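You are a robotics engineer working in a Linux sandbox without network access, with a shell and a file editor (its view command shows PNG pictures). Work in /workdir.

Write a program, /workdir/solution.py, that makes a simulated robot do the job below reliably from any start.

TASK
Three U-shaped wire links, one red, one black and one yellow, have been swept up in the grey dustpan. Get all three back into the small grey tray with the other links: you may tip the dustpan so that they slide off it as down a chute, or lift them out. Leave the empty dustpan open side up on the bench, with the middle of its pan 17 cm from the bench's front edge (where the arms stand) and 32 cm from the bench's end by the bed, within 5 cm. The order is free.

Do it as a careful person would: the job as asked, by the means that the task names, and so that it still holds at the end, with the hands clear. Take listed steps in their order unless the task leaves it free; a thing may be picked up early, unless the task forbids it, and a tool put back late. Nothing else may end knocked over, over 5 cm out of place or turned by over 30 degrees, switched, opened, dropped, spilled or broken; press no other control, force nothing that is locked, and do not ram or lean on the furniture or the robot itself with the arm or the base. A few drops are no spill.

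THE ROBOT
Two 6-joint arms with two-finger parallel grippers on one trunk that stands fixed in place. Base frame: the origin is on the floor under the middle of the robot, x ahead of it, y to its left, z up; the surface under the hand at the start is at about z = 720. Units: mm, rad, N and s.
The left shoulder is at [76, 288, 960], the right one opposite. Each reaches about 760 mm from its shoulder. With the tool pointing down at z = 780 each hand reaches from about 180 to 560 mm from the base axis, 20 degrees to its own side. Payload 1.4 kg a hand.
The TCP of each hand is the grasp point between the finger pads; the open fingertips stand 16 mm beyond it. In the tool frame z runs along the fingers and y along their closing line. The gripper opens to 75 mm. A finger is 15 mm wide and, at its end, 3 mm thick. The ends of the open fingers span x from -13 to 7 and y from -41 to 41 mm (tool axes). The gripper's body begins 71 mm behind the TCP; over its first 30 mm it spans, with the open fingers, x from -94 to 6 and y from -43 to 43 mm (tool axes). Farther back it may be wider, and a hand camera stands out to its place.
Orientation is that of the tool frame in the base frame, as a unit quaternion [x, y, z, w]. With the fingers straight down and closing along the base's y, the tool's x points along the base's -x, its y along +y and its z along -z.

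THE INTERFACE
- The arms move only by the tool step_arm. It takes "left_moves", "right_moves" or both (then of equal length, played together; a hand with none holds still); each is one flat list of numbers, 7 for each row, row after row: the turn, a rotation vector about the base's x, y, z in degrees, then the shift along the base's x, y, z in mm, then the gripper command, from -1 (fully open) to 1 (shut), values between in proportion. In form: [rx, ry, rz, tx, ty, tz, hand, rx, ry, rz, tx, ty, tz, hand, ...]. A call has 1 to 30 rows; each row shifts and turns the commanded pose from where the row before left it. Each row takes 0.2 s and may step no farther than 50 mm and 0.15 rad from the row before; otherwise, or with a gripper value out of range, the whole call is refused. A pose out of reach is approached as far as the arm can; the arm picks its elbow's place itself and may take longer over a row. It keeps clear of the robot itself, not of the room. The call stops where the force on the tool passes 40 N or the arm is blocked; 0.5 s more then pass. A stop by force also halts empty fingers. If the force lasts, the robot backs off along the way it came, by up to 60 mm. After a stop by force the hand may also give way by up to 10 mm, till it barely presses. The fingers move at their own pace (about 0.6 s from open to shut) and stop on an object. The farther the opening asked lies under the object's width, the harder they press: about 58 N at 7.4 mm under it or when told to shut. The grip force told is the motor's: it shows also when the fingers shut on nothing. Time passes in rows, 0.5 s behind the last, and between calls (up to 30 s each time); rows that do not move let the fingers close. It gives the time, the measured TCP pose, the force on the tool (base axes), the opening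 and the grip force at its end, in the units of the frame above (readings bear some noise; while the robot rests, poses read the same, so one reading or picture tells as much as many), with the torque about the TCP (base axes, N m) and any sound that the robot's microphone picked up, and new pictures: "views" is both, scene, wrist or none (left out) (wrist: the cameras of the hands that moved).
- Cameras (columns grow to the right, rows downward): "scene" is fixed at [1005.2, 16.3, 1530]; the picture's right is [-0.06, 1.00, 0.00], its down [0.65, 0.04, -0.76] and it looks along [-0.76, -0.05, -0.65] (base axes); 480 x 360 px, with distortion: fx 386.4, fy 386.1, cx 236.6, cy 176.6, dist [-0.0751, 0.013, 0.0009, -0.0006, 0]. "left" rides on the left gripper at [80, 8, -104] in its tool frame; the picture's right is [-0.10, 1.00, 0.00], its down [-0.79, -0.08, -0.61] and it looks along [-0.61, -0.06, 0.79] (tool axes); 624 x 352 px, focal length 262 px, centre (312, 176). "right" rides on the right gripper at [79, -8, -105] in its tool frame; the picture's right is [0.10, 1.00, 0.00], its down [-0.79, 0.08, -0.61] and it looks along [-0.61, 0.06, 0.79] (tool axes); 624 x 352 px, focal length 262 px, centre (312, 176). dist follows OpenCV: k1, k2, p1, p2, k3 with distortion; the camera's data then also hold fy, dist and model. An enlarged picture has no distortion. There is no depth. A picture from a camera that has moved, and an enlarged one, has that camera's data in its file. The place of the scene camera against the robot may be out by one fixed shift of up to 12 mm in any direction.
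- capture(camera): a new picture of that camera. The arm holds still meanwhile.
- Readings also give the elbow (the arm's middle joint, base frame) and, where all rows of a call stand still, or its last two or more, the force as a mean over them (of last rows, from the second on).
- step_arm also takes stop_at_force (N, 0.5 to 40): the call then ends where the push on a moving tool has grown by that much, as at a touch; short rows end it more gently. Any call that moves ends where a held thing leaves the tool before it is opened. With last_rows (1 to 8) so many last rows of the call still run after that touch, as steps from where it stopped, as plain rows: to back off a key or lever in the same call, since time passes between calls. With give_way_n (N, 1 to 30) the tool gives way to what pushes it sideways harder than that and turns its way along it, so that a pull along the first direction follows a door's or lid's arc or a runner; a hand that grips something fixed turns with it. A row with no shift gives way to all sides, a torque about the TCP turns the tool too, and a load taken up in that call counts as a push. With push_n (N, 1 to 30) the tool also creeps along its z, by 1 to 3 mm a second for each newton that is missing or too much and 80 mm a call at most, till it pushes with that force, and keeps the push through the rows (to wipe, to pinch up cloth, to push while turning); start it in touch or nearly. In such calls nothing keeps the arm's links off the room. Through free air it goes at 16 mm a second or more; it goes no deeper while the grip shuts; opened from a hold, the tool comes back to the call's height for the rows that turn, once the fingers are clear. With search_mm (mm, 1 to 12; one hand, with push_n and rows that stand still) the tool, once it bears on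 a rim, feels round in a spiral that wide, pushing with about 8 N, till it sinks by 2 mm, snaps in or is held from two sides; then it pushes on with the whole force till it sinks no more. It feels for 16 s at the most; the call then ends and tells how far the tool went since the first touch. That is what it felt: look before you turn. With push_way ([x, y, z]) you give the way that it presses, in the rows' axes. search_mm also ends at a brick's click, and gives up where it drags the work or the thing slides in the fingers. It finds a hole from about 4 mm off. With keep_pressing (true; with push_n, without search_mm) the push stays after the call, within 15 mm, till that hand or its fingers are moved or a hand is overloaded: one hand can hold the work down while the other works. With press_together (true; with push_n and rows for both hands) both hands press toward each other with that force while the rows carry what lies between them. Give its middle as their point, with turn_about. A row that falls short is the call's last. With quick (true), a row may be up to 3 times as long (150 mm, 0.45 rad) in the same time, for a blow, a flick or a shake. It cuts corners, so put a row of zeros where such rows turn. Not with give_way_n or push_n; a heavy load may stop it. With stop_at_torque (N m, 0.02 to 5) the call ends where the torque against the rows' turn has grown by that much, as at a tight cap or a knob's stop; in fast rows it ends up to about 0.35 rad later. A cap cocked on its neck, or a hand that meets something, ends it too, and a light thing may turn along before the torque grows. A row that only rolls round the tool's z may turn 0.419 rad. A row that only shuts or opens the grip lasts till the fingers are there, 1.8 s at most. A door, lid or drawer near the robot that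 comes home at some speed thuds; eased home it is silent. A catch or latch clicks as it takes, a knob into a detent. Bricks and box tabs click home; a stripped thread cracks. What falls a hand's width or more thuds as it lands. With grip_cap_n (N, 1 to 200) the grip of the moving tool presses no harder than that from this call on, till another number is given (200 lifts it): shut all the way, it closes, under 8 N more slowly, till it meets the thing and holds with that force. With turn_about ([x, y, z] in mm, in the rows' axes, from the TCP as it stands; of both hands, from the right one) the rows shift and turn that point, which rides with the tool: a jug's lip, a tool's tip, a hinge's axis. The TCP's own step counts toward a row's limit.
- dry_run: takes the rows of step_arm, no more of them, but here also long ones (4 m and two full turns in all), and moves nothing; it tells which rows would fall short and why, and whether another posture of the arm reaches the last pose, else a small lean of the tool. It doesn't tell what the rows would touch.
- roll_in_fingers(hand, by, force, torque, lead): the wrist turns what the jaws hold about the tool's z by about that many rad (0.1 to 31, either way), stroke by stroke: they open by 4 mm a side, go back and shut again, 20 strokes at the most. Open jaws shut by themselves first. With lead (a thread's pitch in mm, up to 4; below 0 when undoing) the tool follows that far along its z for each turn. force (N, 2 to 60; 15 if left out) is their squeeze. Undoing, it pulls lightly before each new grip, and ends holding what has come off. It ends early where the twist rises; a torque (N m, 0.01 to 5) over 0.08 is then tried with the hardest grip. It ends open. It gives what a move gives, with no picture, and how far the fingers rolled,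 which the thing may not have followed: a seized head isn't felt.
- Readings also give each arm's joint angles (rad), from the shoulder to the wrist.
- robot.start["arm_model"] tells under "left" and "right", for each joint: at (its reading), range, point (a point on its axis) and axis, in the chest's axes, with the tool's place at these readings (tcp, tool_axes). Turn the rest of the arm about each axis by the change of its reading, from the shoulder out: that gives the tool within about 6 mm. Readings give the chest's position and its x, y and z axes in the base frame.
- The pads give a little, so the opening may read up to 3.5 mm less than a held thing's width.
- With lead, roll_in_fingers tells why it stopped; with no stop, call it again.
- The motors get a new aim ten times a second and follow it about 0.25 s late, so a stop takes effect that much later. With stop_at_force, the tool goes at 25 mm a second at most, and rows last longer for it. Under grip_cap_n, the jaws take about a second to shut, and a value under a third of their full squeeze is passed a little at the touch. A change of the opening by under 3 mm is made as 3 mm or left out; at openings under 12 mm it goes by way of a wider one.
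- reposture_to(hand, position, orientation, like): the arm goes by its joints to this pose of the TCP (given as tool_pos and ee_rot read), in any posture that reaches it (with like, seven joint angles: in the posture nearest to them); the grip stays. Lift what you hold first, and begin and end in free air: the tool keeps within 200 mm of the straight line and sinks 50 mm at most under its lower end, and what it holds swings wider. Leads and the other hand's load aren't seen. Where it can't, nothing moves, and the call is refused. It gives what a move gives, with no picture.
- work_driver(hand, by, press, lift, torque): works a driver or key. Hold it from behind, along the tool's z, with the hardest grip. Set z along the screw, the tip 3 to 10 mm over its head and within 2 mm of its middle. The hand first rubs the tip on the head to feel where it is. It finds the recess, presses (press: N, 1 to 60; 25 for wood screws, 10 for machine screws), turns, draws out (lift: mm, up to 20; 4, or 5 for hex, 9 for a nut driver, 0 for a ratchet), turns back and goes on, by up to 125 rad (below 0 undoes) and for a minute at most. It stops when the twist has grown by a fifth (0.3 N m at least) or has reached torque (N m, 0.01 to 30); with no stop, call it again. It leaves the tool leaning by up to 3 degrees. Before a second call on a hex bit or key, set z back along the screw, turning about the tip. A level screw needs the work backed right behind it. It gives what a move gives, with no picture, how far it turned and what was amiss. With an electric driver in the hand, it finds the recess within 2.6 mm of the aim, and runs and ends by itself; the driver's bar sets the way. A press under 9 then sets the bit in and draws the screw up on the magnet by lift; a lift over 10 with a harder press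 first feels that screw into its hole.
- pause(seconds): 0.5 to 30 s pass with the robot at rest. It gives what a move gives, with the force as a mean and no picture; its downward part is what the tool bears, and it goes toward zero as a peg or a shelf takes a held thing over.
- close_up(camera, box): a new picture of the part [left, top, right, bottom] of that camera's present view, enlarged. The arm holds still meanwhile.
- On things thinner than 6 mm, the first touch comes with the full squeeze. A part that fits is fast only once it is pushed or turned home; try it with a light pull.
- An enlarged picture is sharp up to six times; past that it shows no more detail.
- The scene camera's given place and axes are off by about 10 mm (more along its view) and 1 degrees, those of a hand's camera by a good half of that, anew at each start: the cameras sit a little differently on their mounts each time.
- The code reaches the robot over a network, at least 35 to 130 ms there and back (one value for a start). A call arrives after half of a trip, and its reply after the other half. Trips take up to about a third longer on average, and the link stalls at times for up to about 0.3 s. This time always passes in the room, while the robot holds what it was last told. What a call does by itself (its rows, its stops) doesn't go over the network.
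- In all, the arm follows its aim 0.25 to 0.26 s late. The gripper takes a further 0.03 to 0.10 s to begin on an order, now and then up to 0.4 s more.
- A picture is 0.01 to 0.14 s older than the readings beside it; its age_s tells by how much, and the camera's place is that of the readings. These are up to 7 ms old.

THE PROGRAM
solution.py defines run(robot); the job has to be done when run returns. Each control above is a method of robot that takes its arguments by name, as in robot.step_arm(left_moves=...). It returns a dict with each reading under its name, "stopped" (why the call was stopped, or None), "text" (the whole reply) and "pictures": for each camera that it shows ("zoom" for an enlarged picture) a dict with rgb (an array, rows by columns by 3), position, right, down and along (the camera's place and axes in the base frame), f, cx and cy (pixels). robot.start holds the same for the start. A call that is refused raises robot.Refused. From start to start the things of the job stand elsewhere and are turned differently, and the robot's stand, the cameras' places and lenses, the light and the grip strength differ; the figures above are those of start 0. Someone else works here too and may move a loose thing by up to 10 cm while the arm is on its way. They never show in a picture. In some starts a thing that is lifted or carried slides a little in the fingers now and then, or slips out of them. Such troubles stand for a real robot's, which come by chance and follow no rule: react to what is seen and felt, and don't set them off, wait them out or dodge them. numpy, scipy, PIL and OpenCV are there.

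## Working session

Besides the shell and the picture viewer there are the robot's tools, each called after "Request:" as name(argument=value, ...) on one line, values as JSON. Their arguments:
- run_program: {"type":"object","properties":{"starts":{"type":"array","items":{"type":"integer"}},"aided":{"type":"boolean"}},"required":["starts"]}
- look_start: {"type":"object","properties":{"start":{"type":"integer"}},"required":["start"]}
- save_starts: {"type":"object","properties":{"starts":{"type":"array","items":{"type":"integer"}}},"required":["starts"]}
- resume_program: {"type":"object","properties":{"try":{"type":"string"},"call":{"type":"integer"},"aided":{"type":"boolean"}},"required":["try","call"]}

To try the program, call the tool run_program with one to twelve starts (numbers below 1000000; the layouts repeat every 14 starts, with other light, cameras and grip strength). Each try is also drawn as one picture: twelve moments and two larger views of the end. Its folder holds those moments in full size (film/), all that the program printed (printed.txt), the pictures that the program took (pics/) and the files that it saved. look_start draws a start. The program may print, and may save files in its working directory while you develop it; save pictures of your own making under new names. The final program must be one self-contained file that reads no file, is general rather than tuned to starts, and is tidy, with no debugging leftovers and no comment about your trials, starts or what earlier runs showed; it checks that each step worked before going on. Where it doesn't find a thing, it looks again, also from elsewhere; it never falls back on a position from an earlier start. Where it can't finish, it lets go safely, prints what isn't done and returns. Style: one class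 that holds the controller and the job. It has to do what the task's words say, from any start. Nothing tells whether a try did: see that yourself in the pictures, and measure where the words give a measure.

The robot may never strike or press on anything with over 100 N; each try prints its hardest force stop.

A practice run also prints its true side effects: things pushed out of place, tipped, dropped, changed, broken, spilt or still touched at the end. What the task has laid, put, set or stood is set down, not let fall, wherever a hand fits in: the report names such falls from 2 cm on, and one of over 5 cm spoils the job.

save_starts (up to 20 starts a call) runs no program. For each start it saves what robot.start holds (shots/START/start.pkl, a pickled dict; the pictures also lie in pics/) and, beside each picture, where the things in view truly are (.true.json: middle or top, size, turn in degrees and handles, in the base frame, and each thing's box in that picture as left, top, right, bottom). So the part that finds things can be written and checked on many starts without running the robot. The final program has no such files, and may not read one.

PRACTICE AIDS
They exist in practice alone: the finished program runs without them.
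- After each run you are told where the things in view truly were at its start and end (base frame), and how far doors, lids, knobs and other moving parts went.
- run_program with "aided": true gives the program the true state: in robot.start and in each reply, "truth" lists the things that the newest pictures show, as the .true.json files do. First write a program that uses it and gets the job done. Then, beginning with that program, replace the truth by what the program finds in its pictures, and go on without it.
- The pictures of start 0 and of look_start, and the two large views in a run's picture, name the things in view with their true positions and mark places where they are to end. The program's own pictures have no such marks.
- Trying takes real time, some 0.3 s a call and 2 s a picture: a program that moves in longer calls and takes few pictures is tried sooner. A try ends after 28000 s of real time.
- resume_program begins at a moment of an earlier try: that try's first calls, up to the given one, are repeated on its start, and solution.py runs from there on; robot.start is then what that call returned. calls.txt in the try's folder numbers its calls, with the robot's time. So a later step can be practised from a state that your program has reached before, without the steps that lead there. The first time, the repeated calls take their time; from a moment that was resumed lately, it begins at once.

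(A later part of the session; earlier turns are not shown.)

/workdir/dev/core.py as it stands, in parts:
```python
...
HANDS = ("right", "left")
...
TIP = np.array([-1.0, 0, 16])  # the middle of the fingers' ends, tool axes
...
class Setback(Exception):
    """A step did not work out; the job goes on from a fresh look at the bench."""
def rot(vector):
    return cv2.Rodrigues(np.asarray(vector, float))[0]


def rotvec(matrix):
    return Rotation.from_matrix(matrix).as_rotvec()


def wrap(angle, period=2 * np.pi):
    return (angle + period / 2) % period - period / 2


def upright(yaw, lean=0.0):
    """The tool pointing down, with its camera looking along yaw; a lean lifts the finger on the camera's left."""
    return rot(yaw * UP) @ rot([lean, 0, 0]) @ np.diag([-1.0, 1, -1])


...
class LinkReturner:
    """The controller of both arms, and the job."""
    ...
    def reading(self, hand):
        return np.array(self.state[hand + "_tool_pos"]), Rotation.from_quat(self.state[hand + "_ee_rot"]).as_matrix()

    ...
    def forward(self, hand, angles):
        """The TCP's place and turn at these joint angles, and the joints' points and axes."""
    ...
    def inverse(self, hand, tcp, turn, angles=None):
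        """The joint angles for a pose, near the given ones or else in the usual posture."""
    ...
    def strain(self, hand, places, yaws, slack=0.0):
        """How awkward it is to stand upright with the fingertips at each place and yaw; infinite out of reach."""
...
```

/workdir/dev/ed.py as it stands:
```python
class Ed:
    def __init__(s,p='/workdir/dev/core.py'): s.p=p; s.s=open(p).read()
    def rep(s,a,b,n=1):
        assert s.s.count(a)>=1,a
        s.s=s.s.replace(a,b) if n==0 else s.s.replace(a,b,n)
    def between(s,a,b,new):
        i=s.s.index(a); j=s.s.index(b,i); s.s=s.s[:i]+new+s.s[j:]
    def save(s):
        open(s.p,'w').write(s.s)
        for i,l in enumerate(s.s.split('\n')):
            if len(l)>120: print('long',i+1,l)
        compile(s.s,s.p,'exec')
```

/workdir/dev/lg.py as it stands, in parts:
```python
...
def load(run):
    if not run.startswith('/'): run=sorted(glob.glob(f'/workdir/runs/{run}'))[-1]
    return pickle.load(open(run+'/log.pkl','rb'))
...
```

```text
truly, at the start (base frame, mm): narrow red wire link middle [400.0, -74.0, 725.0], turned -90.0 degrees; grey link tray middle [283.0, 240.0, 731.0], turned 25.0 degrees; narrow black wire link middle [350.0, -54.0, 725.0], turned -90.0 degrees; narrow yellow wire link middle [300.0, -74.0, 725.0], turned -90.0 degrees; dustpan middle [350.0, -118.0, 752.0], turned 90.0 degrees; bench front top [300.0, 50.0, 720.0], turned -90.0 degrees; wide white wire link middle [255.0, 191.0, 725.0], turned 104.0 degrees; wide grey wire link middle [302.0, 213.0, 725.0], turned 127.0 degrees; wide orange wire link middle [350.0, 236.0, 725.0], turned 150.0 degrees; charging cable plug middle [458.0, 211.0, 723.0], turned -78.0 degrees; breaker lever middle [588.0, 101.0, 779.0], turned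 to -22.0 degrees (shut -22.0, open 22.0); 8 cm straight yellow wire middle [570.0, -185.0, 732.0]; green rocker switch middle [600.0, 9.0, 765.0], turned to -8.0 degrees (shut -8.0, open 8.0); yellow feed lead middle [626.0, 113.0, 780.0]; red switch lead middle [608.0, 38.0, 752.0]; 8 cm gently bent dark blue wire middle [614.0, -181.0, 731.0]
truly, at the end (base frame, mm): narrow red wire link middle [241.0, 241.0, 725.0], turned -74.0 degrees; grey link tray middle [282.0, 240.0, 731.0], turned 25.0 degrees; narrow black wire link middle [279.0, 257.0, 725.0], turned -59.0 degrees; narrow yellow wire link middle [313.0, 278.0, 725.0], turned -74.0 degrees; dustpan middle [323.0, -244.0, 752.0], turned 91.0 degrees; bench front top [300.0, 50.0, 720.0], turned -90.0 degrees; wide orange wire link middle [349.0, 236.0, 725.0], turned 150.0 degrees; wide grey wire link middle [302.0, 213.0, 725.0], turned 127.0 degrees; wide white wire link middle [254.0, 191.0, 725.0], turned 104.0 degrees; white charging cable middle [451.0, 399.0, 749.0]; charging cable plug middle [458.0, 211.0, 723.0], turned -78.0 degrees; white charger middle [490.0, 519.0, 771.0], turned -77.0 degrees; empty blister pack middle [553.0, 392.0, 725.0], turned -28.0 degrees; 8 cm straight yellow wire middle [570.0, -185.0, 732.0]; large cross-head screwdriver middle [671.0, -334.0, 733.0], turned 2.0 degrees; breaker lever middle [588.0, 101.0, 779.0], turned to -22.0 degrees (shut -22.0, open 22.0)
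truly, parts that move: breaker lever turns from -22 (shut) to 22 (open) degrees: -22 at the start, -22 to -22 on the way, -22 at the end; green rocker switch turns from -8 (shut) to 8 (open) degrees: -8 at the start, -8 to -8 on the way, -8 at the end; long-nose pliers handle turns from 0 (shut) to 32 (open) degrees: 4 at the start, 4 to 4 on the way, 4 at the end
The left hand takes the yellow link to the tray.
The left hand takes the black link to the tray.
The right hand takes the red link to the other.
The left hand takes the red link to the tray.
Setback: stopped in row 6 (left hand): the held thing left the tool; the commanded pose is now the measured one.
The dustpan goes to its place.
Done: the three links lie in the tray and the dustpan stands in its place.

start 40: the program ran to its end; ended at 213 s after 112 calls; force stops 0; side effects: none; picture: runs/025_start40/film.png
truly, at the start (base frame, mm): narrow red wire link middle [450.0, -24.0, 725.0], turned -90.0 degrees; grey link tray middle [296.0, 290.0, 731.0], turned 88.0 degrees; narrow black wire link middle [400.0, -4.0, 725.0], turned -90.0 degrees; narrow yellow wire link middle [350.0, -24.0, 725.0], turned -90.0 degrees; dustpan middle [400.0, -68.0, 752.0], turned 90.0 degrees; bench front top [350.0, 100.0, 720.0], turned -90.0 degrees; wide white wire link middle [327.0, 243.0, 725.0], turned 167.0 degrees; wide grey wire link middle [329.0, 295.0, 725.0], turned -170.0 degrees; wide orange wire link middle [329.0, 348.0, 725.0], turned -147.0 degrees; charging cable plug middle [508.0, 261.0, 723.0], turned -78.0 degrees; breaker lever middle [638.0, 151.0, 779.0], turned to -22.0 degrees (shut -22.0, open 22.0); white charging cable middle [501.0, 449.0, 749.0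]; yellow feed lead middle [676.0, 163.0, 780.0]; green rocker switch middle [650.0, 59.0, 765.0], turned to -8.0 degrees (shut -8.0, open 8.0); red switch lead middle [658.0, 88.0, 752.0]; long-nose pliers middle [680.0, 248.0, 737.0], turned -8.0 degrees
truly, at the end (base frame, mm): narrow red wire link middle [275.0, 301.0, 725.0], turned -46.0 degrees; grey link tray middle [296.0, 290.0, 731.0], turned 88.0 degrees; narrow black wire link middle [290.0, 270.0, 725.0], turned 60.0 degrees; narrow yellow wire link middle [291.0, 326.0, 725.0], turned -59.0 degrees; dustpan middle [382.0, -213.0, 752.0], turned 89.0 degrees; bench front top [350.0, 100.0, 720.0], turned -90.0 degrees; wide orange wire link middle [329.0, 348.0, 725.0], turned -147.0 degrees; wide grey wire link middle [329.0, 295.0, 725.0], turned -170.0 degrees; wide white wire link middle [327.0, 243.0, 725.0], turned 167.0 degrees; white charging cable middle [501.0, 449.0, 749.0]; charging cable plug middle [508.0, 261.0, 723.0], turned -78.0 degrees; white charger middle [540.0, 569.0, 771.0], turned -77.0 degrees; empty blister pack middle [603.0, 442.0, 725.0], turned -28.0 degrees; right bench drawer middle [443.0, -129.0, 618.0], slid to 0.0 (shut 0.0, open 340.0); 8 cm straight yellow wire middle [620.0, -135.0, 732.0]; breaker lever middle [638.0, 151.0, 779.0], turned to -22.0 degrees (shut -22.0, open 22.0)
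truly, parts that move: breaker lever turns from -22 (shut) to 22 (open) degrees: -22 at the start, -22 to -22 on the way, -22 at the end; green rocker switch turns from -8 (shut) to 8 (open) degrees: -8 at the start, -8 to -8 on the way, -8 at the end; left bench drawer slides from 0 (shut) to 340 (open) mm: 0 at the start, 0 to 0 on the way, 0 at the end; right bench drawer slides from 0 (shut) to 340 (open) mm: 0 at the start, 0 to 0 on the way, 0 at the end; long-nose pliers handle turns from 0 (shut) to 32 (open) degrees: 4 at the start, 4 to 4 on the way, 4 at the end; combination pliers handle turns from 0 (shut) to 32 (open) degrees: 0 at the start, 0 to 0 on the way, 0 at the end
The left hand takes the yellow link to the tray.
The left hand takes the black link to the tray.
Setback: stopped in row 4 (left hand): the held thing left the tool; the commanded pose is now the measured one.
The right hand takes the red link to the other.
The left hand takes the red link to the tray.
The dustpan goes to its place.
Done: the three links lie in the tray and the dustpan stands in its place.

start 41: the program ran to its end; ended at 220 s after 117 calls; force stops 0; side effects: none; picture: runs/025_start41/film.png
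truly, at the start (base frame, mm): narrow red wire link middle [400.0, -74.0, 725.0], turned -90.0 degrees; grey link tray middle [305.0, 184.0, 731.0], turned -34.0 degrees; narrow black wire link middle [350.0, -54.0, 725.0], turned -90.0 degrees; narrow yellow wire link middle [300.0, -74.0, 725.0], turned -90.0 degrees; dustpan middle [350.0, -118.0, 752.0], turned 90.0 degrees; bench front top [300.0, 50.0, 720.0], turned -90.0 degrees; wide orange wire link middle [336.0, 125.0, 725.0], turned 91.0 degrees; wide grey wire link middle [292.0, 154.0, 725.0], turned 68.0 degrees; charging cable plug middle [458.0, 211.0, 723.0], turned -78.0 degrees; wide white wire link middle [249.0, 183.0, 725.0], turned 45.0 degrees; breaker lever middle [588.0, 101.0, 779.0], turned to -22.0 degrees (shut -22.0, open 22.0); yellow feed lead middle [626.0, 113.0, 780.0]; green rocker switch middle [600.0, 9.0, 765.0], turned to -8.0 degrees (shut -8.0, open 8.0); red switch lead middle [608.0, 38.0, 752.0]; long-nose pliers middle [630.0, 198.0, 737.0], turned -8.0 degrees; white charging cable middle [451.0, 399.0, 749.0]
truly, at the end (base frame, mm): narrow red wire link middle [286.0, 220.0, 725.0], turned 45.0 degrees; grey link tray middle [305.0, 184.0, 731.0], turned -34.0 degrees; narrow black wire link middle [318.0, 198.0, 725.0], turned 46.0 degrees; narrow yellow wire link middle [359.0, 172.0, 725.0], turned -30.0 degrees; dustpan middle [340.0, -238.0, 752.0], turned 91.0 degrees; bench front top [300.0, 50.0, 720.0], turned -90.0 degrees; wide white wire link middle [249.0, 183.0, 725.0], turned 45.0 degrees; white charging cable middle [451.0, 399.0, 749.0]; wide grey wire link middle [292.0, 154.0, 725.0], turned 68.0 degrees; wide orange wire link middle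 [336.0, 125.0, 725.0], turned 91.0 degrees; charging cable plug middle [458.0, 211.0, 723.0], turned -78.0 degrees; white charger middle [490.0, 519.0, 771.0], turned -77.0 degrees; empty blister pack middle [553.0, 392.0, 725.0], turned -28.0 degrees; 8 cm straight yellow wire middle [570.0, -185.0, 732.0]; power strip middle [478.0, 572.0, 735.0], turned -77.0 degrees; black plug middle [471.0, 601.0, 759.0], turned -77.0 degrees
truly, parts that move: breaker lever turns from -22 (shut) to 22 (open) degrees: -22 at the start, -22 to -22 on the way, -22 at the end; green rocker switch turns from -8 (shut) to 8 (open) degrees: -8 at the start, -8 to -8 on the way, -8 at the end; long-nose pliers handle turns from 0 (shut) to 32 (open) degrees: 4 at the start, 4 to 4 on the way, 4 at the end; combination pliers handle turns from 0 (shut) to 32 (open) degrees: 0 at the start, 0 to 0 on the way, 0 at the end
The left hand takes the yellow link to the tray.
The left hand takes the black link to the tray.
The right hand takes the red link to the other.
The left hand takes the red link to the tray.
The dustpan goes to its place.
Done: the three links lie in the tray and the dustpan stands in its place.

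start 42: the program ran to its end; ended at 308 s after 168 calls; force stops 0; side effects: none; picture: runs/025_start42/film.png
truly, at the start (base frame, mm): narrow red wire link middle [400.0, -124.0, 725.0], turned -90.0 degrees; grey link tray middle [298.0, 233.0, 731.0], turned -137.0 degrees; narrow black wire link middle [350.0, -104.0, 725.0], turned -90.0 degrees; narrow yellow wire link middle [300.0, -124.0, 725.0], turned -90.0 degrees; dustpan middle [350.0, -168.0, 752.0], turned 90.0 degrees; bench front top [300.0, 0.0, 720.0], turned -90.0 degrees; charging cable plug middle [458.0, 161.0, 723.0], turned -78.0 degrees; 8 cm straight yellow wire middle [570.0, -235.0, 732.0]; breaker lever middle [588.0, 51.0, 779.0], turned to -22.0 degrees (shut -22.0, open 22.0); 8 cm gently bent dark blue wire middle [614.0, -231.0, 731.0]; yellow feed lead middle [626.0, 63.0, 780.0]; green rocker switch middle [600.0, -41.0, 765.0], turned to -8.0 degrees (shut -8.0, open 8.0); large cross-head screwdriver middle [671.0, -384.0, 733.0], turned 2.0 degrees; red switch lead middle [608.0, -12.0, 752.0]; combination pliers middle [662.0, -280.0, 737.0], turned -7.0 degrees; combination pliers handle middle [655.0, -265.0, 737.0], turned to 0.0 degrees (shut 0.0, open 32.0)
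truly, at the end (base frame, mm): narrow red wire link middle [291.0, 189.0, 725.0], turned -44.0 degrees; grey link tray middle [298.0, 233.0, 731.0], turned -137.0 degrees; narrow black wire link middle [323.0, 223.0, 725.0], turned 45.0 degrees; narrow yellow wire link middle [356.0, 259.0, 725.0], turned 46.0 degrees; dustpan middle [341.0, -280.0, 752.0], turned 90.0 degrees; bench front top [300.0, 0.0, 720.0], turned -90.0 degrees; wide white wire link middle [309.0, 288.0, 725.0], turned -58.0 degrees; wide grey wire link middle [271.0, 252.0, 725.0], turned -35.0 degrees; wide orange wire link middle [234.0, 215.0, 725.0], turned -12.0 degrees; white charging cable middle [451.0, 349.0, 749.0]; white charger middle [490.0, 469.0, 771.0], turned -77.0 degrees; charging cable plug middle [458.0, 161.0, 723.0], turned -78.0 degrees; black lamp cord middle [296.0, 601.0, 738.0]; power strip middle [478.0, 522.0, 735.0], turned -77.0 degrees; empty blister pack middle [553.0, 342.0, 725.0], turned -28.0 degrees; 8 cm straight yellow wire middle [570.0, -235.0, 732.0]
truly, parts that move: breaker lever turns from -22 (shut) to 22 (open) degrees: -22 at the start, -22 to -22 on the way, -22 at the end; green rocker switch turns from -8 (shut) to 8 (open) degrees: -8 at the start, -8 to -8 on the way, -8 at the end; combination pliers handle turns from 0 (shut) to 32 (open) degrees: 0 at the start, 0 to 0 on the way, 0 at the end; long-nose pliers handle turns from 0 (shut) to 32 (open) degrees: 4 at the start, 4 to 4 on the way, 4 at the end
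The right hand takes the yellow link to the other.
Setback: the yellow link has slipped out of the right hand.
The left hand takes the yellow link to the tray.
Setback: stopped in row 3 (left hand): the held thing left the tool; the commanded pose is now the measured one.
The right hand takes the black link to the other.
The left hand takes the black link to the tray.
The right hand takes the red link to the other.
The left hand takes the red link to the tray.
Setback: the red link has slipped out of the left hand.
The left hand takes the red link to the tray.
The dustpan goes to its place.
Done: the three links lie in the tray and the dustpan stands in its place.

start 43: the program ran to its end; ended at 221 s after 114 calls; force stops 0; side effects: none; picture: runs/025_start43/film.png
truly, at the start (base frame, mm): narrow red wire link middle [400.0, -124.0, 725.0], turned -90.0 degrees; grey link tray middle [316.0, 126.0, 731.0], turned -117.0 degrees; narrow black wire link middle [350.0, -104.0, 725.0], turned -90.0 degrees; narrow yellow wire link middle [300.0, -124.0, 725.0], turned -90.0 degrees; dustpan middle [350.0, -168.0, 752.0], turned 90.0 degrees; bench front top [300.0, 0.0, 720.0], turned -90.0 degrees; wide orange wire link middle [261.0, 88.0, 725.0], turned 8.0 degrees; wide grey wire link middle [284.0, 135.0, 725.0], turned -15.0 degrees; wide white wire link middle [308.0, 182.0, 725.0], turned -38.0 degrees; 8 cm straight yellow wire middle [570.0, -235.0, 732.0]; charging cable plug middle [458.0, 161.0, 723.0], turned -78.0 degrees; large cross-head screwdriver middle [671.0, -384.0, 733.0], turned 2.0 degrees; 8 cm gently bent dark blue wire middle [614.0, -231.0, 731.0]; combination pliers middle [662.0, -280.0, 737.0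], turned -7.0 degrees; combination pliers handle middle [655.0, -265.0, 737.0], turned to 0.0 degrees (shut 0.0, open 32.0); breaker lever middle [588.0, 51.0, 779.0], turned to -22.0 degrees (shut -22.0, open 22.0)
truly, at the end (base frame, mm): narrow red wire link middle [353.0, 158.0, 725.0], turned -105.0 degrees; grey link tray middle [316.0, 126.0, 731.0], turned -117.0 degrees; narrow black wire link middle [335.0, 98.0, 725.0], turned -29.0 degrees; narrow yellow wire link middle [308.0, 72.0, 725.0], turned 151.0 degrees; dustpan middle [331.0, -291.0, 752.0], turned 89.0 degrees; bench front top [300.0, 0.0, 720.0], turned -90.0 degrees; wide white wire link middle [308.0, 182.0, 725.0], turned -38.0 degrees; white charging cable middle [451.0, 349.0, 749.0]; wide grey wire link middle [284.0, 135.0, 725.0], turned -15.0 degrees; wide orange wire link middle [261.0, 88.0, 725.0], turned 8.0 degrees; white charger middle [490.0, 469.0, 771.0], turned -77.0 degrees; charging cable plug middle [458.0, 161.0, 723.0], turned -78.0 degrees; black lamp cord middle [296.0, 601.0, 738.0]; black plug middle [471.0, 551.0, 759.0], turned -77.0 degrees; power strip middle [478.0, 522.0, 735.0], turned -77.0 degrees; empty blister pack middle [553.0, 342.0, 725.0], turned -28.0 degrees
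truly, parts that move: combination pliers handle turns from 0 (shut) to 32 (open) degrees: 0 at the start, 0 to 0 on the way, 0 at the end; breaker lever turns from -22 (shut) to 22 (open) degrees: -22 at the start, -22 to -22 on the way, -22 at the end; green rocker switch turns from -8 (shut) to 8 (open) degrees: -8 at the start, -8 to -8 on the way, -8 at the end; long-nose pliers handle turns from 0 (shut) to 32 (open) degrees: 4 at the start, 4 to 4 on the way, 4 at the end
The right hand takes the yellow link to the tray.
The right hand takes the black link to the tray.
The right hand takes the red link to the other.
The left hand takes the red link to the tray.
The dustpan goes to its place.
Done: the three links lie in the tray and the dustpan stands in its place.

start 44: the program ran to its end; ended at 230 s after 126 calls; force stops 0; side effects: none; picture: runs/025_start44/film.png
truly, at the start (base frame, mm): narrow red wire link middle [400.0, -73.0, 725.0], turned -90.0 degrees; grey link tray middle [275.0, 255.0, 731.0], turned 120.0 degrees; narrow black wire link middle [350.0, -54.0, 725.0], turned -90.0 degrees; narrow yellow wire link middle [300.0, -73.0, 725.0], turned -90.0 degrees; dustpan middle [350.0, -118.0, 752.0], turned 90.0 degrees; bench front top [300.0, 50.0, 720.0], turned -90.0 degrees; 8 cm straight yellow wire middle [570.0, -185.0, 732.0]; wide white wire link middle [326.0, 231.0, 725.0], turned -161.0 degrees; wide grey wire link middle [300.0, 277.0, 725.0], turned -138.0 degrees; 8 cm gently bent dark blue wire middle [614.0, -181.0, 731.0]; charging cable plug middle [458.0, 212.0, 723.0], turned -78.0 degrees; wide orange wire link middle [273.0, 322.0, 725.0], turned -115.0 degrees; 7 cm J-shaped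 black wire middle [648.0, -163.0, 735.0]; green rocker switch middle [600.0, 9.0, 765.0], turned to -8.0 degrees (shut -8.0, open 8.0); 5 cm straight red wire middle [645.0, -139.0, 731.0]; combination pliers middle [662.0, -230.0, 737.0], turned -7.0 degrees
truly, at the end (base frame, mm): narrow red wire link middle [244.0, 284.0, 725.0], turned 61.0 degrees; grey link tray middle [276.0, 256.0, 731.0], turned 120.0 degrees; narrow black wire link middle [275.0, 251.0, 725.0], turned -45.0 degrees; narrow yellow wire link middle [286.0, 203.0, 725.0], turned -58.0 degrees; dustpan middle [337.0, -241.0, 752.0], turned 91.0 degrees; bench front top [300.0, 50.0, 720.0], turned -90.0 degrees; wide orange wire link middle [273.0, 322.0, 725.0], turned -115.0 degrees; wide grey wire link middle [300.0, 277.0, 725.0], turned -138.0 degrees; wide white wire link middle [327.0, 232.0, 725.0], turned -161.0 degrees; white charging cable middle [451.0, 399.0, 749.0]; charging cable plug middle [458.0, 212.0, 723.0], turned -78.0 degrees; white charger middle [490.0, 519.0, 771.0], turned -77.0 degrees; empty blister pack middle [552.0, 392.0, 725.0], turned -28.0 degrees; 8 cm straight yellow wire middle [570.0, -185.0, 732.0]; power strip middle [478.0, 572.0, 735.0], turned -77.0 degrees; black lamp cord middle [296.0, 651.0, 738.0]
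truly, parts that move: green rocker switch turns from -8 (shut) to 8 (open) degrees: -8 at the start, -8 to -8 on the way, -8 at the end; breaker lever turns from -22 (shut) to 22 (open) degrees: -22 at the start, -22 to -22 on the way, -22 at the end; long-nose pliers handle turns from 0 (shut) to 32 (open) degrees: 4 at the start, 4 to 4 on the way, 4 at the end; combination pliers handle turns from 0 (shut) to 32 (open) degrees: 0 at the start, 0 to 0 on the way, 0 at the end
The left hand takes the yellow link to the tray.
The left hand takes the black link to the tray.
Setback: stopped in row 6 (left hand): the held thing left the tool; the commanded pose is now the measured one.
The right hand takes the red link to the other.
The left hand takes the red link to the tray.
Setback: the red link has slipped out of the left hand.
The left hand takes the red link to the tray.
The dustpan goes to its place.
Done: the three links lie in the tray and the dustpan stands in its place.

start 45: the program ran to its end; ended at 208 s after 107 calls; force stops 0; side effects: none; picture: runs/025_start45/film.png
truly, at the start (base frame, mm): narrow red wire link middle [400.0, -73.0, 725.0], turned -90.0 degrees; grey link tray middle [256.0, 209.0, 731.0], turned 18.0 degrees; narrow black wire link middle [350.0, -54.0, 725.0], turned -90.0 degrees; narrow yellow wire link middle [300.0, -73.0, 725.0], turned -90.0 degrees; dustpan middle [350.0, -118.0, 752.0], turned 90.0 degrees; bench front top [300.0, 50.0, 720.0], turned -90.0 degrees; wide grey wire link middle [272.0, 180.0, 725.0], turned 120.0 degrees; wide orange wire link middle [322.0, 198.0, 725.0], turned 143.0 degrees; charging cable plug middle [458.0, 212.0, 723.0], turned -78.0 degrees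; 8 cm straight yellow wire middle [570.0, -185.0, 732.0]; breaker lever middle [588.0, 101.0, 779.0], turned to -22.0 degrees (shut -22.0, open 22.0); 8 cm gently bent dark blue wire middle [614.0, -181.0, 731.0]; green rocker switch middle [600.0, 9.0, 765.0], turned to -8.0 degrees (shut -8.0, open 8.0); yellow feed lead middle [626.0, 114.0, 780.0]; large cross-head screwdriver middle [672.0, -334.0, 733.0], turned 2.0 degrees; combination pliers middle [662.0, -230.0, 737.0], turned -7.0 degrees
truly, at the end (base frame, mm): narrow red wire link middle [226.0, 213.0, 725.0], turned -74.0 degrees; grey link tray middle [256.0, 209.0, 731.0], turned 18.0 degrees; narrow black wire link middle [258.0, 226.0, 725.0], turned -76.0 degrees; narrow yellow wire link middle [296.0, 243.0, 725.0], turned -73.0 degrees; dustpan middle [327.0, -256.0, 752.0], turned 90.0 degrees; bench front top [300.0, 50.0, 720.0], turned -90.0 degrees; white charging cable middle [451.0, 399.0, 749.0]; wide orange wire link middle [322.0, 198.0, 725.0], turned 143.0 degrees; wide grey wire link middle [272.0, 180.0, 725.0], turned 120.0 degrees; charging cable plug middle [458.0, 212.0, 723.0], turned -78.0 degrees; wide white wire link middle [222.0, 164.0, 725.0], turned 97.0 degrees; white charger middle [490.0, 519.0, 771.0], turned -77.0 degrees; empty blister pack middle [552.0, 392.0, 725.0], turned -28.0 degrees; 8 cm straight yellow wire middle [570.0, -185.0, 732.0]; power strip middle [478.0, 572.0, 735.0], turned -77.0 degrees; black plug middle [471.0, 601.0, 759.0], turned -77.0 degrees
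truly, parts that move: breaker lever turns from -22 (shut) to 22 (open) degrees: -22 at the start, -22 to -22 on the way, -22 at the end; green rocker switch turns from -8 (shut) to 8 (open) degrees: -8 at the start, -8 to -8 on the way, -8 at the end; long-nose pliers handle turns from 0 (shut) to 32 (open) degrees: 4 at the start, 4 to 4 on the way, 4 at the end; combination pliers handle turns from 0 (shut) to 32 (open) degrees: 0 at the start, 0 to 0 on the way, 0 at the end
The left hand takes the yellow link to the tray.
The left hand takes the black link to the tray.
The right hand takes the red link to the other.
The left hand takes the red link to the tray.
The dustpan goes to its place.
Done: the three links lie in the tray and the dustpan stands in its place.

start 46: the program ran to its end; ended at 276 s after 145 calls; force stops 0; side effects: none; picture: runs/025_start46/film.png
truly, at the start (base frame, mm): narrow red wire link middle [400.0, -123.0, 725.0], turned -90.0 degrees; grey link tray middle [280.0, 215.0, 731.0], turned 51.0 degrees; narrow black wire link middle [350.0, -104.0, 725.0], turned -90.0 degrees; narrow yellow wire link middle [300.0, -123.0, 725.0], turned -90.0 degrees; dustpan middle [350.0, -168.0, 752.0], turned 90.0 degrees; bench front top [300.0, 0.0, 720.0], turned -90.0 degrees; wide white wire link middle [276.0, 159.0, 725.0], turned 130.0 degrees; wide grey wire link middle [309.0, 199.0, 725.0], turned 153.0 degrees; wide orange wire link middle [342.0, 240.0, 725.0], turned 176.0 degrees; charging cable plug middle [458.0, 162.0, 723.0], turned -78.0 degrees; breaker lever middle [588.0, 51.0, 779.0], turned to -22.0 degrees (shut -22.0, open 22.0); 8 cm straight yellow wire middle [570.0, -235.0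, 732.0]; green rocker switch middle [600.0, -41.0, 765.0], turned to -8.0 degrees (shut -8.0, open 8.0); yellow feed lead middle [626.0, 64.0, 780.0]; 8 cm gently bent dark blue wire middle [614.0, -231.0, 731.0]; white charging cable middle [451.0, 349.0, 749.0]
truly, at the end (base frame, mm): narrow red wire link middle [227.0, 197.0, 725.0], turned -89.0 degrees; grey link tray middle [280.0, 215.0, 731.0], turned 51.0 degrees; narrow black wire link middle [261.0, 209.0, 725.0], turned -104.0 degrees; narrow yellow wire link middle [297.0, 253.0, 725.0], turned -90.0 degrees; dustpan middle [335.0, -294.0, 752.0], turned 90.0 degrees; bench front top [300.0, 0.0, 720.0], turned -90.0 degrees; wide orange wire link middle [342.0, 240.0, 725.0], turned 176.0 degrees; wide grey wire link middle [309.0, 199.0, 725.0], turned 153.0 degrees; wide white wire link middle [276.0, 159.0, 725.0], turned 130.0 degrees; white charging cable middle [451.0, 349.0, 749.0]; white charger middle [490.0, 469.0, 771.0], turned -77.0 degrees; charging cable plug middle [458.0, 162.0, 723.0], turned -78.0 degrees; black lamp cord middle [296.0, 601.0, 738.0]; power strip middle [478.0, 522.0, 735.0], turned -77.0 degrees; empty blister pack middle [552.0, 342.0, 725.0], turned -28.0 degrees; 8 cm straight yellow wire middle [570.0, -235.0, 732.0]
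truly, parts that move: breaker lever turns from -22 (shut) to 22 (open) degrees: -22 at the start, -22 to -22 on the way, -22 at the end; green rocker switch turns from -8 (shut) to 8 (open) degrees: -8 at the start, -8 to -8 on the way, -8 at the end; long-nose pliers handle turns from 0 (shut) to 32 (open) degrees: 4 at the start, 4 to 4 on the way, 4 at the end; combination pliers handle turns from 0 (shut) to 32 (open) degrees: 0 at the start, 0 to 0 on the way, 0 at the end
The right hand takes the yellow link to the other.
The left hand takes the yellow link to the tray.
The right hand takes the black link to the other.
The left hand takes the black link to the tray.
The right hand takes the red link to the other.
The left hand takes the red link to the tray.
The dustpan goes to its place.
Done: the three links lie in the tray and the dustpan stands in its place.

start 47: the program ran to its end; ended at 213 s after 111 calls; force stops 0; side effects: none; picture: runs/025_start47/film.png
truly, at the start (base frame, mm): narrow red wire link middle [400.0, -73.0, 725.0], turned -90.0 degrees; grey link tray middle [350.0, 225.0, 731.0], turned -96.0 degrees; narrow black wire link middle [350.0, -54.0, 725.0], turned -90.0 degrees; narrow yellow wire link middle [300.0, -73.0, 725.0], turned -90.0 degrees; dustpan middle [350.0, -118.0, 752.0], turned 90.0 degrees; bench front top [300.0, 50.0, 720.0], turned -90.0 degrees; wide orange wire link middle [312.0, 170.0, 725.0], turned 29.0 degrees; wide grey wire link middle [317.0, 222.0, 725.0], turned 6.0 degrees; 8 cm straight yellow wire middle [570.0, -185.0, 732.0]; wide white wire link middle [323.0, 274.0, 725.0], turned -17.0 degrees; 8 cm gently bent dark blue wire middle [614.0, -181.0,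 731.0]; red lead second end middle [638.0, -179.0, 738.0], turned -98.0 degrees; charging cable plug middle [458.0, 212.0, 723.0], turned -78.0 degrees; green rocker switch middle [600.0, 9.0, 765.0], turned to -8.0 degrees (shut -8.0, open 8.0); 7 cm J-shaped black wire middle [648.0, -163.0, 735.0]; 5 cm straight red wire middle [645.0, -139.0, 731.0]
truly, at the end (base frame, mm): narrow red wire link middle [377.0, 274.0, 725.0], turned -16.0 degrees; grey link tray middle [350.0, 225.0, 731.0], turned -96.0 degrees; narrow black wire link middle [370.0, 232.0, 725.0], turned -90.0 degrees; narrow yellow wire link middle [365.0, 178.0, 725.0], turned -90.0 degrees; dustpan middle [322.0, -248.0, 752.0], turned 90.0 degrees; bench front top [300.0, 50.0, 720.0], turned -90.0 degrees; wide white wire link middle [323.0, 274.0, 725.0], turned -17.0 degrees; white charging cable middle [451.0, 399.0, 749.0]; wide grey wire link middle [317.0, 222.0, 725.0], turned 6.0 degrees; wide orange wire link middle [312.0, 170.0, 725.0], turned 29.0 degrees; charging cable plug middle [458.0, 212.0, 723.0], turned -78.0 degrees; white charger middle [490.0, 519.0, 771.0], turned -77.0 degrees; pink plastic scrap middle [508.0, 468.0, 722.0], turned -30.0 degrees; empty blister pack middle [552.0, 392.0, 725.0], turned -28.0 degrees; 8 cm straight yellow wire middle [570.0, -185.0, 732.0]; power strip middle [478.0, 572.0, 735.0], turned -77.0 degrees
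truly, parts that move: green rocker switch turns from -8 (shut) to 8 (open) degrees: -8 at the start, -8 to -8 on the way, -8 at the end; breaker lever turns from -22 (shut) to 22 (open) degrees: -22 at the start, -22 to -22 on the way, -22 at the end; long-nose pliers handle turns from 0 (shut) to 32 (open) degrees: 4 at the start, 4 to 4 on the way, 4 at the end
The left hand takes the yellow link to the tray.
The left hand takes the black link to the tray.
The right hand takes the red link to the other.
The left hand takes the red link to the tray.
The dustpan goes to its place.
Done: the three links lie in the tray and the dustpan stands in its place.
```

View /workdir/runs/025_start36/film.png

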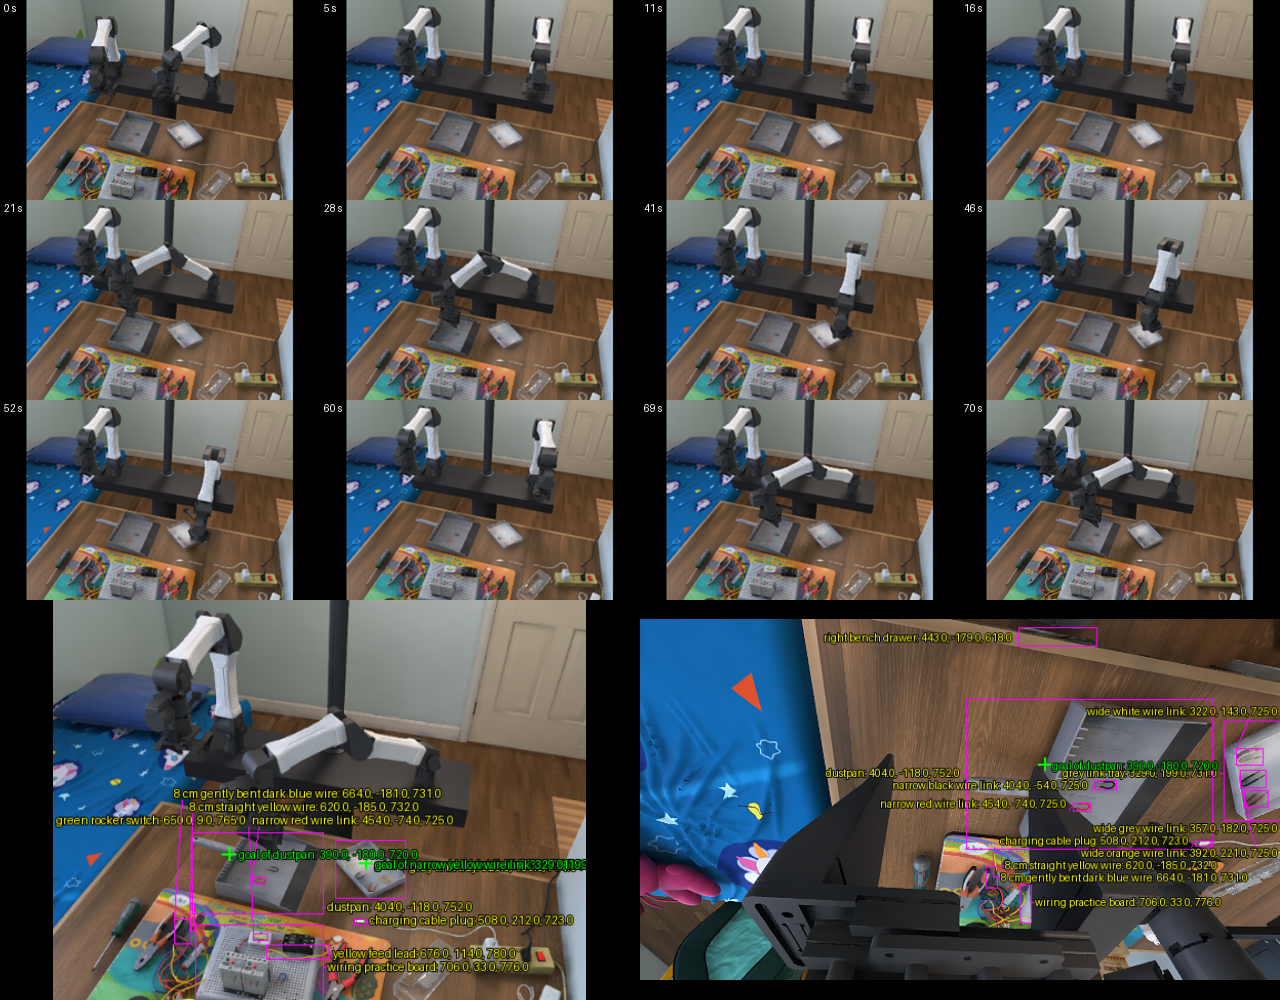

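```bash
cd /workdir; cut -c1-220 runs/025_start36/calls.txt | tail -14; cat dev/mk.sh; ./dev/mk.sh 2>&1 | tail -2; wc -l solution.py
```

```text
21 45.6 s step_arm
22 46.4 s step_arm
23 48.5 s step_arm
24 49.8 s step_arm
25 51.6 s step_arm
26 52.9 s step_arm
27 54.5 s step_arm
28 56.2 s step_arm
29 60.2 s step_arm
30 60.3 s capture
31 61.6 s close_up
32 61.9 s close_up
33 68.8 s step_arm
34 69.6 s step_arm
#!/bin/bash
cd /workdir; cat dev/core.py dev/hook.py > solution.py; python -c "import ast;ast.parse(open('solution.py').read())"
1251 solution.py
```

Request:
run_program(starts=[36], aided=false)

```text
start 36: the program ran to its end; ended at 255 s after 129 calls; force stops 0; side effects: none; picture: runs/026_start36/film.png
truly, at the start (base frame, mm): narrow red wire link middle [450.0, -73.0, 725.0], turned -90.0 degrees; grey link tray middle [329.0, 199.0, 731.0], turned 47.0 degrees; narrow black wire link middle [400.0, -54.0, 725.0], turned -90.0 degrees; narrow yellow wire link middle [350.0, -73.0, 725.0], turned -90.0 degrees; dustpan middle [400.0, -118.0, 752.0], turned 90.0 degrees; bench front top [350.0, 50.0, 720.0], turned -90.0 degrees; wide white wire link middle [322.0, 143.0, 725.0], turned 127.0 degrees; wide grey wire link middle [357.0, 182.0, 725.0], turned 149.0 degrees; wide orange wire link middle [392.0, 221.0, 725.0], turned 172.0 degrees; charging cable plug middle [508.0, 212.0, 723.0], turned -78.0 degrees; 8 cm straight yellow wire middle [620.0, -185.0, 732.0]; breaker lever middle [638.0, 101.0, 779.0], turned to -22.0 degrees (shut -22.0, open 22.0); 8 cm gently bent dark blue wire middle [664.0, -181.0, 731.0]; large cross-head screwdriver middle [722.0, -334.0, 733.0], turned 2.0 degrees; green rocker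 switch middle [650.0, 9.0, 765.0], turned to -8.0 degrees (shut -8.0, open 8.0); combination pliers middle [712.0, -230.0, 737.0], turned -7.0 degrees
truly, at the end (base frame, mm): narrow red wire link middle [288.0, 178.0, 725.0], turned 46.0 degrees; grey link tray middle [329.0, 199.0, 731.0], turned 47.0 degrees; narrow black wire link middle [318.0, 212.0, 725.0], turned 61.0 degrees; narrow yellow wire link middle [351.0, 248.0, 725.0], turned 48.0 degrees; dustpan middle [382.0, -242.0, 752.0], turned 90.0 degrees; bench front top [350.0, 50.0, 720.0], turned -90.0 degrees; wide orange wire link middle [392.0, 221.0, 725.0], turned 172.0 degrees; wide grey wire link middle [357.0, 182.0, 725.0], turned 149.0 degrees; wide white wire link middle [322.0, 143.0, 725.0], turned 127.0 degrees; white charging cable middle [501.0, 399.0, 749.0]; charging cable plug middle [508.0, 212.0, 723.0], turned -78.0 degrees; white charger middle [540.0, 519.0, 771.0], turned -77.0 degrees; black lamp cord middle [346.0, 651.0, 738.0]; right bench drawer middle [443.0, -179.0, 618.0], slid to 0.0 (shut 0.0, open 340.0); empty blister pack middle [602.0, 392.0, 725.0], turned -28.0 degrees; power strip middle [528.0, 572.0, 735.0], turned -77.0 degrees
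truly, parts that move: breaker lever turns from -22 (shut) to 22 (open) degrees: -22 at the start, -22 to -22 on the way, -22 at the end; green rocker switch turns from -8 (shut) to 8 (open) degrees: -8 at the start, -8 to -8 on the way, -8 at the end; long-nose pliers handle turns from 0 (shut) to 32 (open) degrees: 4 at the start, 4 to 4 on the way, 4 at the end; right bench drawer slides from 0 (shut) to 340 (open) mm: 0 at the start, 0 to 0 on the way, 0 at the end; combination pliers handle turns from 0 (shut) to 32 (open) degrees: 0 at the start, 0 to 0 on the way, 0 at the end
Done: the three links lie in the tray and the dustpan stands in its place.
 calls 129 time 253.8
```

```bash
cd /workdir; ls runs/025_start36/pics | tail -6; cat runs/025_start36/pics/$(ls runs/025_start36/pics | grep json | tail -1); grep -n "takes\|pick(" runs/026_start36/out.txt; python3 - <<'EOF'
import pickle,sys
sys.path.insert(0,'dev')
import numpy as np
np.set_printoptions(suppress=True,precision=3,linewidth=200)
start,LOG=pickle.load(open('runs/026_start36/log.pkl','rb'))
import core
class R: pass
r=R(); r.start=start
j=core.LinkReturner(r)
a=j.arms['left']
for k,v in a.items(): print(k,v)
EOF
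```

```text
041_zoom.json
041_zoom.png
042_zoom.json
042_zoom.png
045_left.json
045_left.png
{"position": [427.1, 69.0, 947.7], "right": [0.9933, -0.0584, -0.099], "down": [0.0153, -0.7861, 0.6179], "along": [-0.114, -0.6153, -0.78], "f": 261.5, "cx": 312.0, "cy": 176.0, "age_s": 0.056}15:The left hand takes the yellow link to the tray.
16:> pick(left, yellow) #5
31:pick(left, yellow) -> ([368.4 -62.8 723.5], 4.69) #16
58:The right hand takes the black link to the other.
59:> pick(right, black) #29
75:pick(right, black) -> ([419.8 -39.6 723.5], 1.56) #41 cpu 1.0
102:The left hand takes the black link to the tray.
103:> pick(left, black) #53
116:pick(left, black) -> ([387.3 -15.2 723.5], 4.19) #60 cpu 1.0
143:The right hand takes the red link to the other.
144:> pick(right, red) #73
157:pick(right, red) -> ([468.6 -59.5 723.5], 1.56) #80
184:The left hand takes the red link to the tray.
185:> pick(left, red) #92
198:pick(left, red) -> ([376.8 -18.1 723.5], 4.19) #99
at [0.571 0.328 1.601 1.224 1.576 0.568]
limits [[-2.583  3.019]
 [-1.536  2.059]
 [ 0.035  3.054]
 [-1.536  1.536]
 [ 0.035  3.107]
 [-2.059  2.059]]
points [[  60.2  300.1  919.2]
 [  77.   289.3  960.1]
 [ 148.7  243.3 1210. ]
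 [ 359.4  107.9 1180.1]
 [ 391.9   87.1 1105.7]
 [ 358.4  108.8 1070.8]]
axes [[ 0.     0.    -1.   ]
 [ 0.54   0.841  0.   ]
 [ 0.54   0.841  0.   ]
 [ 0.54   0.841  0.   ]
 [ 0.841 -0.54  -0.012]
 [ 0.007 -0.011  1.   ]]
tcp [313.5 110.4 940.2]
turn [[-1.     0.003 -0.007]
 [ 0.003  1.     0.011]
 [ 0.007  0.011 -1.   ]]
```

```bash
cd /workdir; cat > /tmp/ik.py <<'EOF'
import pickle,sys,json
sys.path.insert(0,'/workdir/dev')
import numpy as np
np.set_printoptions(suppress=True,precision=3,linewidth=200)
start,LOG=pickle.load(open('/workdir/runs/026_start36/log.pkl','rb'))
import core
from core import *
class R: pass
r=R(); r.start=start
j=core.LinkReturner(r)
p=start['pictures']['left']; tcp0,t0=j.reading('left')
A0=np.array([p['right'],p['down'],p['along']]); ct=A0@t0; off=t0.T@(np.array(p['position'])-tcp0)
q=json.load(open('/workdir/runs/025_start36/pics/045_left.json'))
A=np.array([q['right'],q['down'],q['along']])
T=Rotation.from_matrix(A.T@ct).as_matrix(); tcp=np.array(q['position'])-T@off
print(tcp,T, np.arctan2(-T[1,0],-T[0,0]))
arm=j.arms['left']
def ik(tcp,turn,n):
    angles = arm["at"].copy()
    now, then = ((point - arm["points"][0])[:2] for point in (arm["points"][3], tcp - 43 * turn[:, 0]))
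    angles[0] += arm["axes"][0, 2] * wrap(np.arctan2(*then[::-1]) - np.arctan2(*now[::-1]))
    _, facing, _, axes = j.forward('left', angles)
    angles[5] = wrap(angles[5] + rotvec(turn @ facing.T) @ axes[5])
    for i in range(n):
        place, facing, points, axes = j.forward('left', angles)
        error = np.r_[tcp - place, 200 * rotvec(turn @ facing.T)]
        if i in (0,5,10,20,40,79,200,n-1): print(i,error,angles)
        slopes = np.r_[np.cross(axes, place - points).T, 200 * axes.T]
        step = np.linalg.solve(slopes.T @ slopes + 25 * np.eye(6), slopes.T @ error)
        angles = np.clip(angles + step / max(1, np.abs(step).max() / 0.4), *arm["limits"].T)
ik(tcp,T,400)
EOF
python3 /tmp/ik.py
```

```text
[413.412 -11.012 843.39 ] [[-0.039  0.994 -0.101]
 [ 0.999  0.039 -0.004]
 [-0.    -0.101 -0.995]] -1.5320134025399013
0 [ 104.576 -106.559  -97.039   -3.337   19.3      0.022] [ 0.784  0.328  1.601  1.224  1.576 -0.747]
5 [ 0.077 -0.072  0.026  0.031  0.034  0.002] [ 0.761  1.227  0.45   1.535  1.498 -0.773]
10 [-0.325  0.309  0.09   0.26   0.273  0.   ] [ 0.761  1.23   0.444  1.536  1.498 -0.773]
20 [-0.325  0.309  0.09   0.26   0.273  0.   ] [ 0.761  1.23   0.444  1.536  1.498 -0.773]
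40 [-0.325  0.309  0.09   0.26   0.273  0.   ] [ 0.761  1.23   0.444  1.536  1.498 -0.773]
79 [-0.325  0.309  0.09   0.26   0.273  0.   ] [ 0.761  1.23   0.444  1.536  1.498 -0.773]
200 [-0.325  0.309  0.09   0.26   0.273  0.   ] [ 0.761  1.23   0.444  1.536  1.498 -0.773]
399 [-0.325  0.309  0.09   0.26   0.273  0.   ] [ 0.761  1.23   0.444  1.536  1.498 -0.773]
```

```bash
cd /workdir/dev; python3 - <<'EOF'
from ed import Ed
e=Ed()
e.rep('''        """The joint angles for a pose, near the given ones or else in the usual posture."""''',
'''        """The joint angles for a pose, near the given ones or else in the usual posture. Where the arm or a joint is
        at its end, they come as near to it as they can, mostly by a lean of the tool."""''')
e.rep('''        for _ in range(80):
            place, facing, points, axes = self.forward(hand, angles)
            error = np.r_[tcp - place, 200 * rotvec(turn @ facing.T)]
            if np.linalg.norm(error) < 0.05:
                return angles
            slopes = np.r_[np.cross(axes, place - points).T, 200 * axes.T]
            step = np.linalg.solve(slopes.T @ slopes + 25 * np.eye(6), slopes.T @ error)
            angles = np.clip(angles + step / max(1, np.abs(step).max() / 0.4), *arm["limits"].T)
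        raise Setback(f"the {hand} hand can't reach {np.round(tcp)}")
''','''        for _ in range(80):
            place, facing, points, axes = self.forward(hand, angles)
            error = np.r_[tcp - place, 80 * rotvec(turn @ facing.T)]
            slopes = np.r_[np.cross(axes, place - points).T, 80 * axes.T]
            damping = (10 + 200 * np.linalg.norm(error)) * np.eye(6)
            slopes *= np.clip(angles + slopes.T @ error, *arm["limits"].T) != angles
            step = np.linalg.solve(slopes.T @ slopes + damping, slopes.T @ error)
            angles = np.clip(angles + step, *arm["limits"].T)
            if np.abs(step).max() < 5e-5:
                break
        return angles
''')
e.rep('''        last = self.inverse(hand, goal, turn)
''','''        last = self.inverse(hand, goal, turn)
        if np.linalg.norm(rotvec(turn @ self.forward(hand, last)[1].T)) > 0.25:
            raise Setback(f"the {hand} hand can't reach {np.round(place)}")
''')
e.save()
EOF
cat > /tmp/ik2.py <<'EOF'
import pickle,sys,json,time
sys.path.insert(0,'/workdir/dev')
import numpy as np
np.set_printoptions(suppress=True,precision=3,linewidth=200)
start,LOG=pickle.load(open('/workdir/runs/026_start36/log.pkl','rb'))
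import core, core_v4
from core import *
class R: pass
r=R(); r.start=start
j=core.LinkReturner(r); o=core_v4.LinkReturner(r)
rng=np.random.default_rng(0)
rows=[];t=0
for i in range(3000):
    hand=HANDS[i%2]
    place=np.array([rng.uniform(200,560),rng.uniform(-500,500),rng.uniform(720,970)]); yaw=rng.uniform(-np.pi,np.pi)
    if not np.isfinite(j.strain(hand,place,yaw,18)): continue
    turn=rot(np.r_[rng.normal(0,0.05,2),0])@upright(yaw); goal=place-turn@TIP
    t0=time.time(); a=j.inverse(hand,goal,turn); t+=time.time()-t0
    p,f=j.forward(hand,a)[:2]
    try: b=o.inverse(hand,goal,turn); ok=1; d=np.abs(a-b).max()
    except core_v4.Setback: ok=0; d=0
    rows.append((ok,d,np.linalg.norm(p-goal),np.linalg.norm(rotvec(turn@f.T)),*place,yaw,*a))
rows=np.array(rows); print(len(rows),t/len(rows))
g=rows[rows[:,0]==1]; print('old ok',len(g),'max d',g[:,1].max(),'pos',g[:,2].max(),'rot',g[:,3].max())
g=rows[rows[:,0]==0]; print('old failed',len(g)); print(g[np.argsort(-g[:,3])][:12,2:])
EOF
python3 /tmp/ik2.py
```

```text
811 0.0019612324076133942
old ok 783 max d 0.004115671837685464 pos 2.9730876712716274e-05 rot 1.0845583146171632e-06
old failed 28
[[   2.239    0.1    423.277  495.097  957.236   -0.251   -0.407    0.729    0.869    1.536    1.621   -0.667]
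 [   1.798    0.079  449.628  478.915  948.4      1.079   -0.485    0.798    0.771    1.536    1.575    0.599]
 [   1.407    0.061  424.977  101.944  957.652   -0.821    0.514    0.752    0.81     1.536    1.537   -0.307]
 [   1.386    0.061  266.209  -52.     928.526   -0.653    0.97     0.814    0.846    1.536    1.483    0.319]
 [   1.127    0.049  521.421  174.867  865.072    0.912    0.204    1.104    0.536    1.536    1.622    1.122]
 [   1.147    0.048  510.562  166.826  837.882   -1.168    0.351    1.194    0.481    1.536    1.561   -0.823]
 [   1.069    0.045  471.589 -468.802  896.46    -0.482   -0.426    1.002    0.614    1.536    1.495    0.058]
 [   0.832    0.036  322.492   16.009  944.846    1.117    0.908    0.777    0.826    1.536    1.59    -0.21 ]
 [   0.784    0.033  502.456 -337.564  880.918    0.153   -0.066    1.039    0.609    1.536    1.565   -0.22 ]
 [   0.68     0.032  505.781 -376.647  936.575    1.281   -0.072    0.817    0.79     1.536    1.584   -1.356]
 [   0.675    0.031  490.776 -339.482  958.446    1.13    -0.018    0.728    0.847    1.536    1.531   -1.15 ]
 [   0.427    0.021  496.822 -102.989  942.708   -1.601    0.349    0.807    0.778    1.536    1.594    1.952]]
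```

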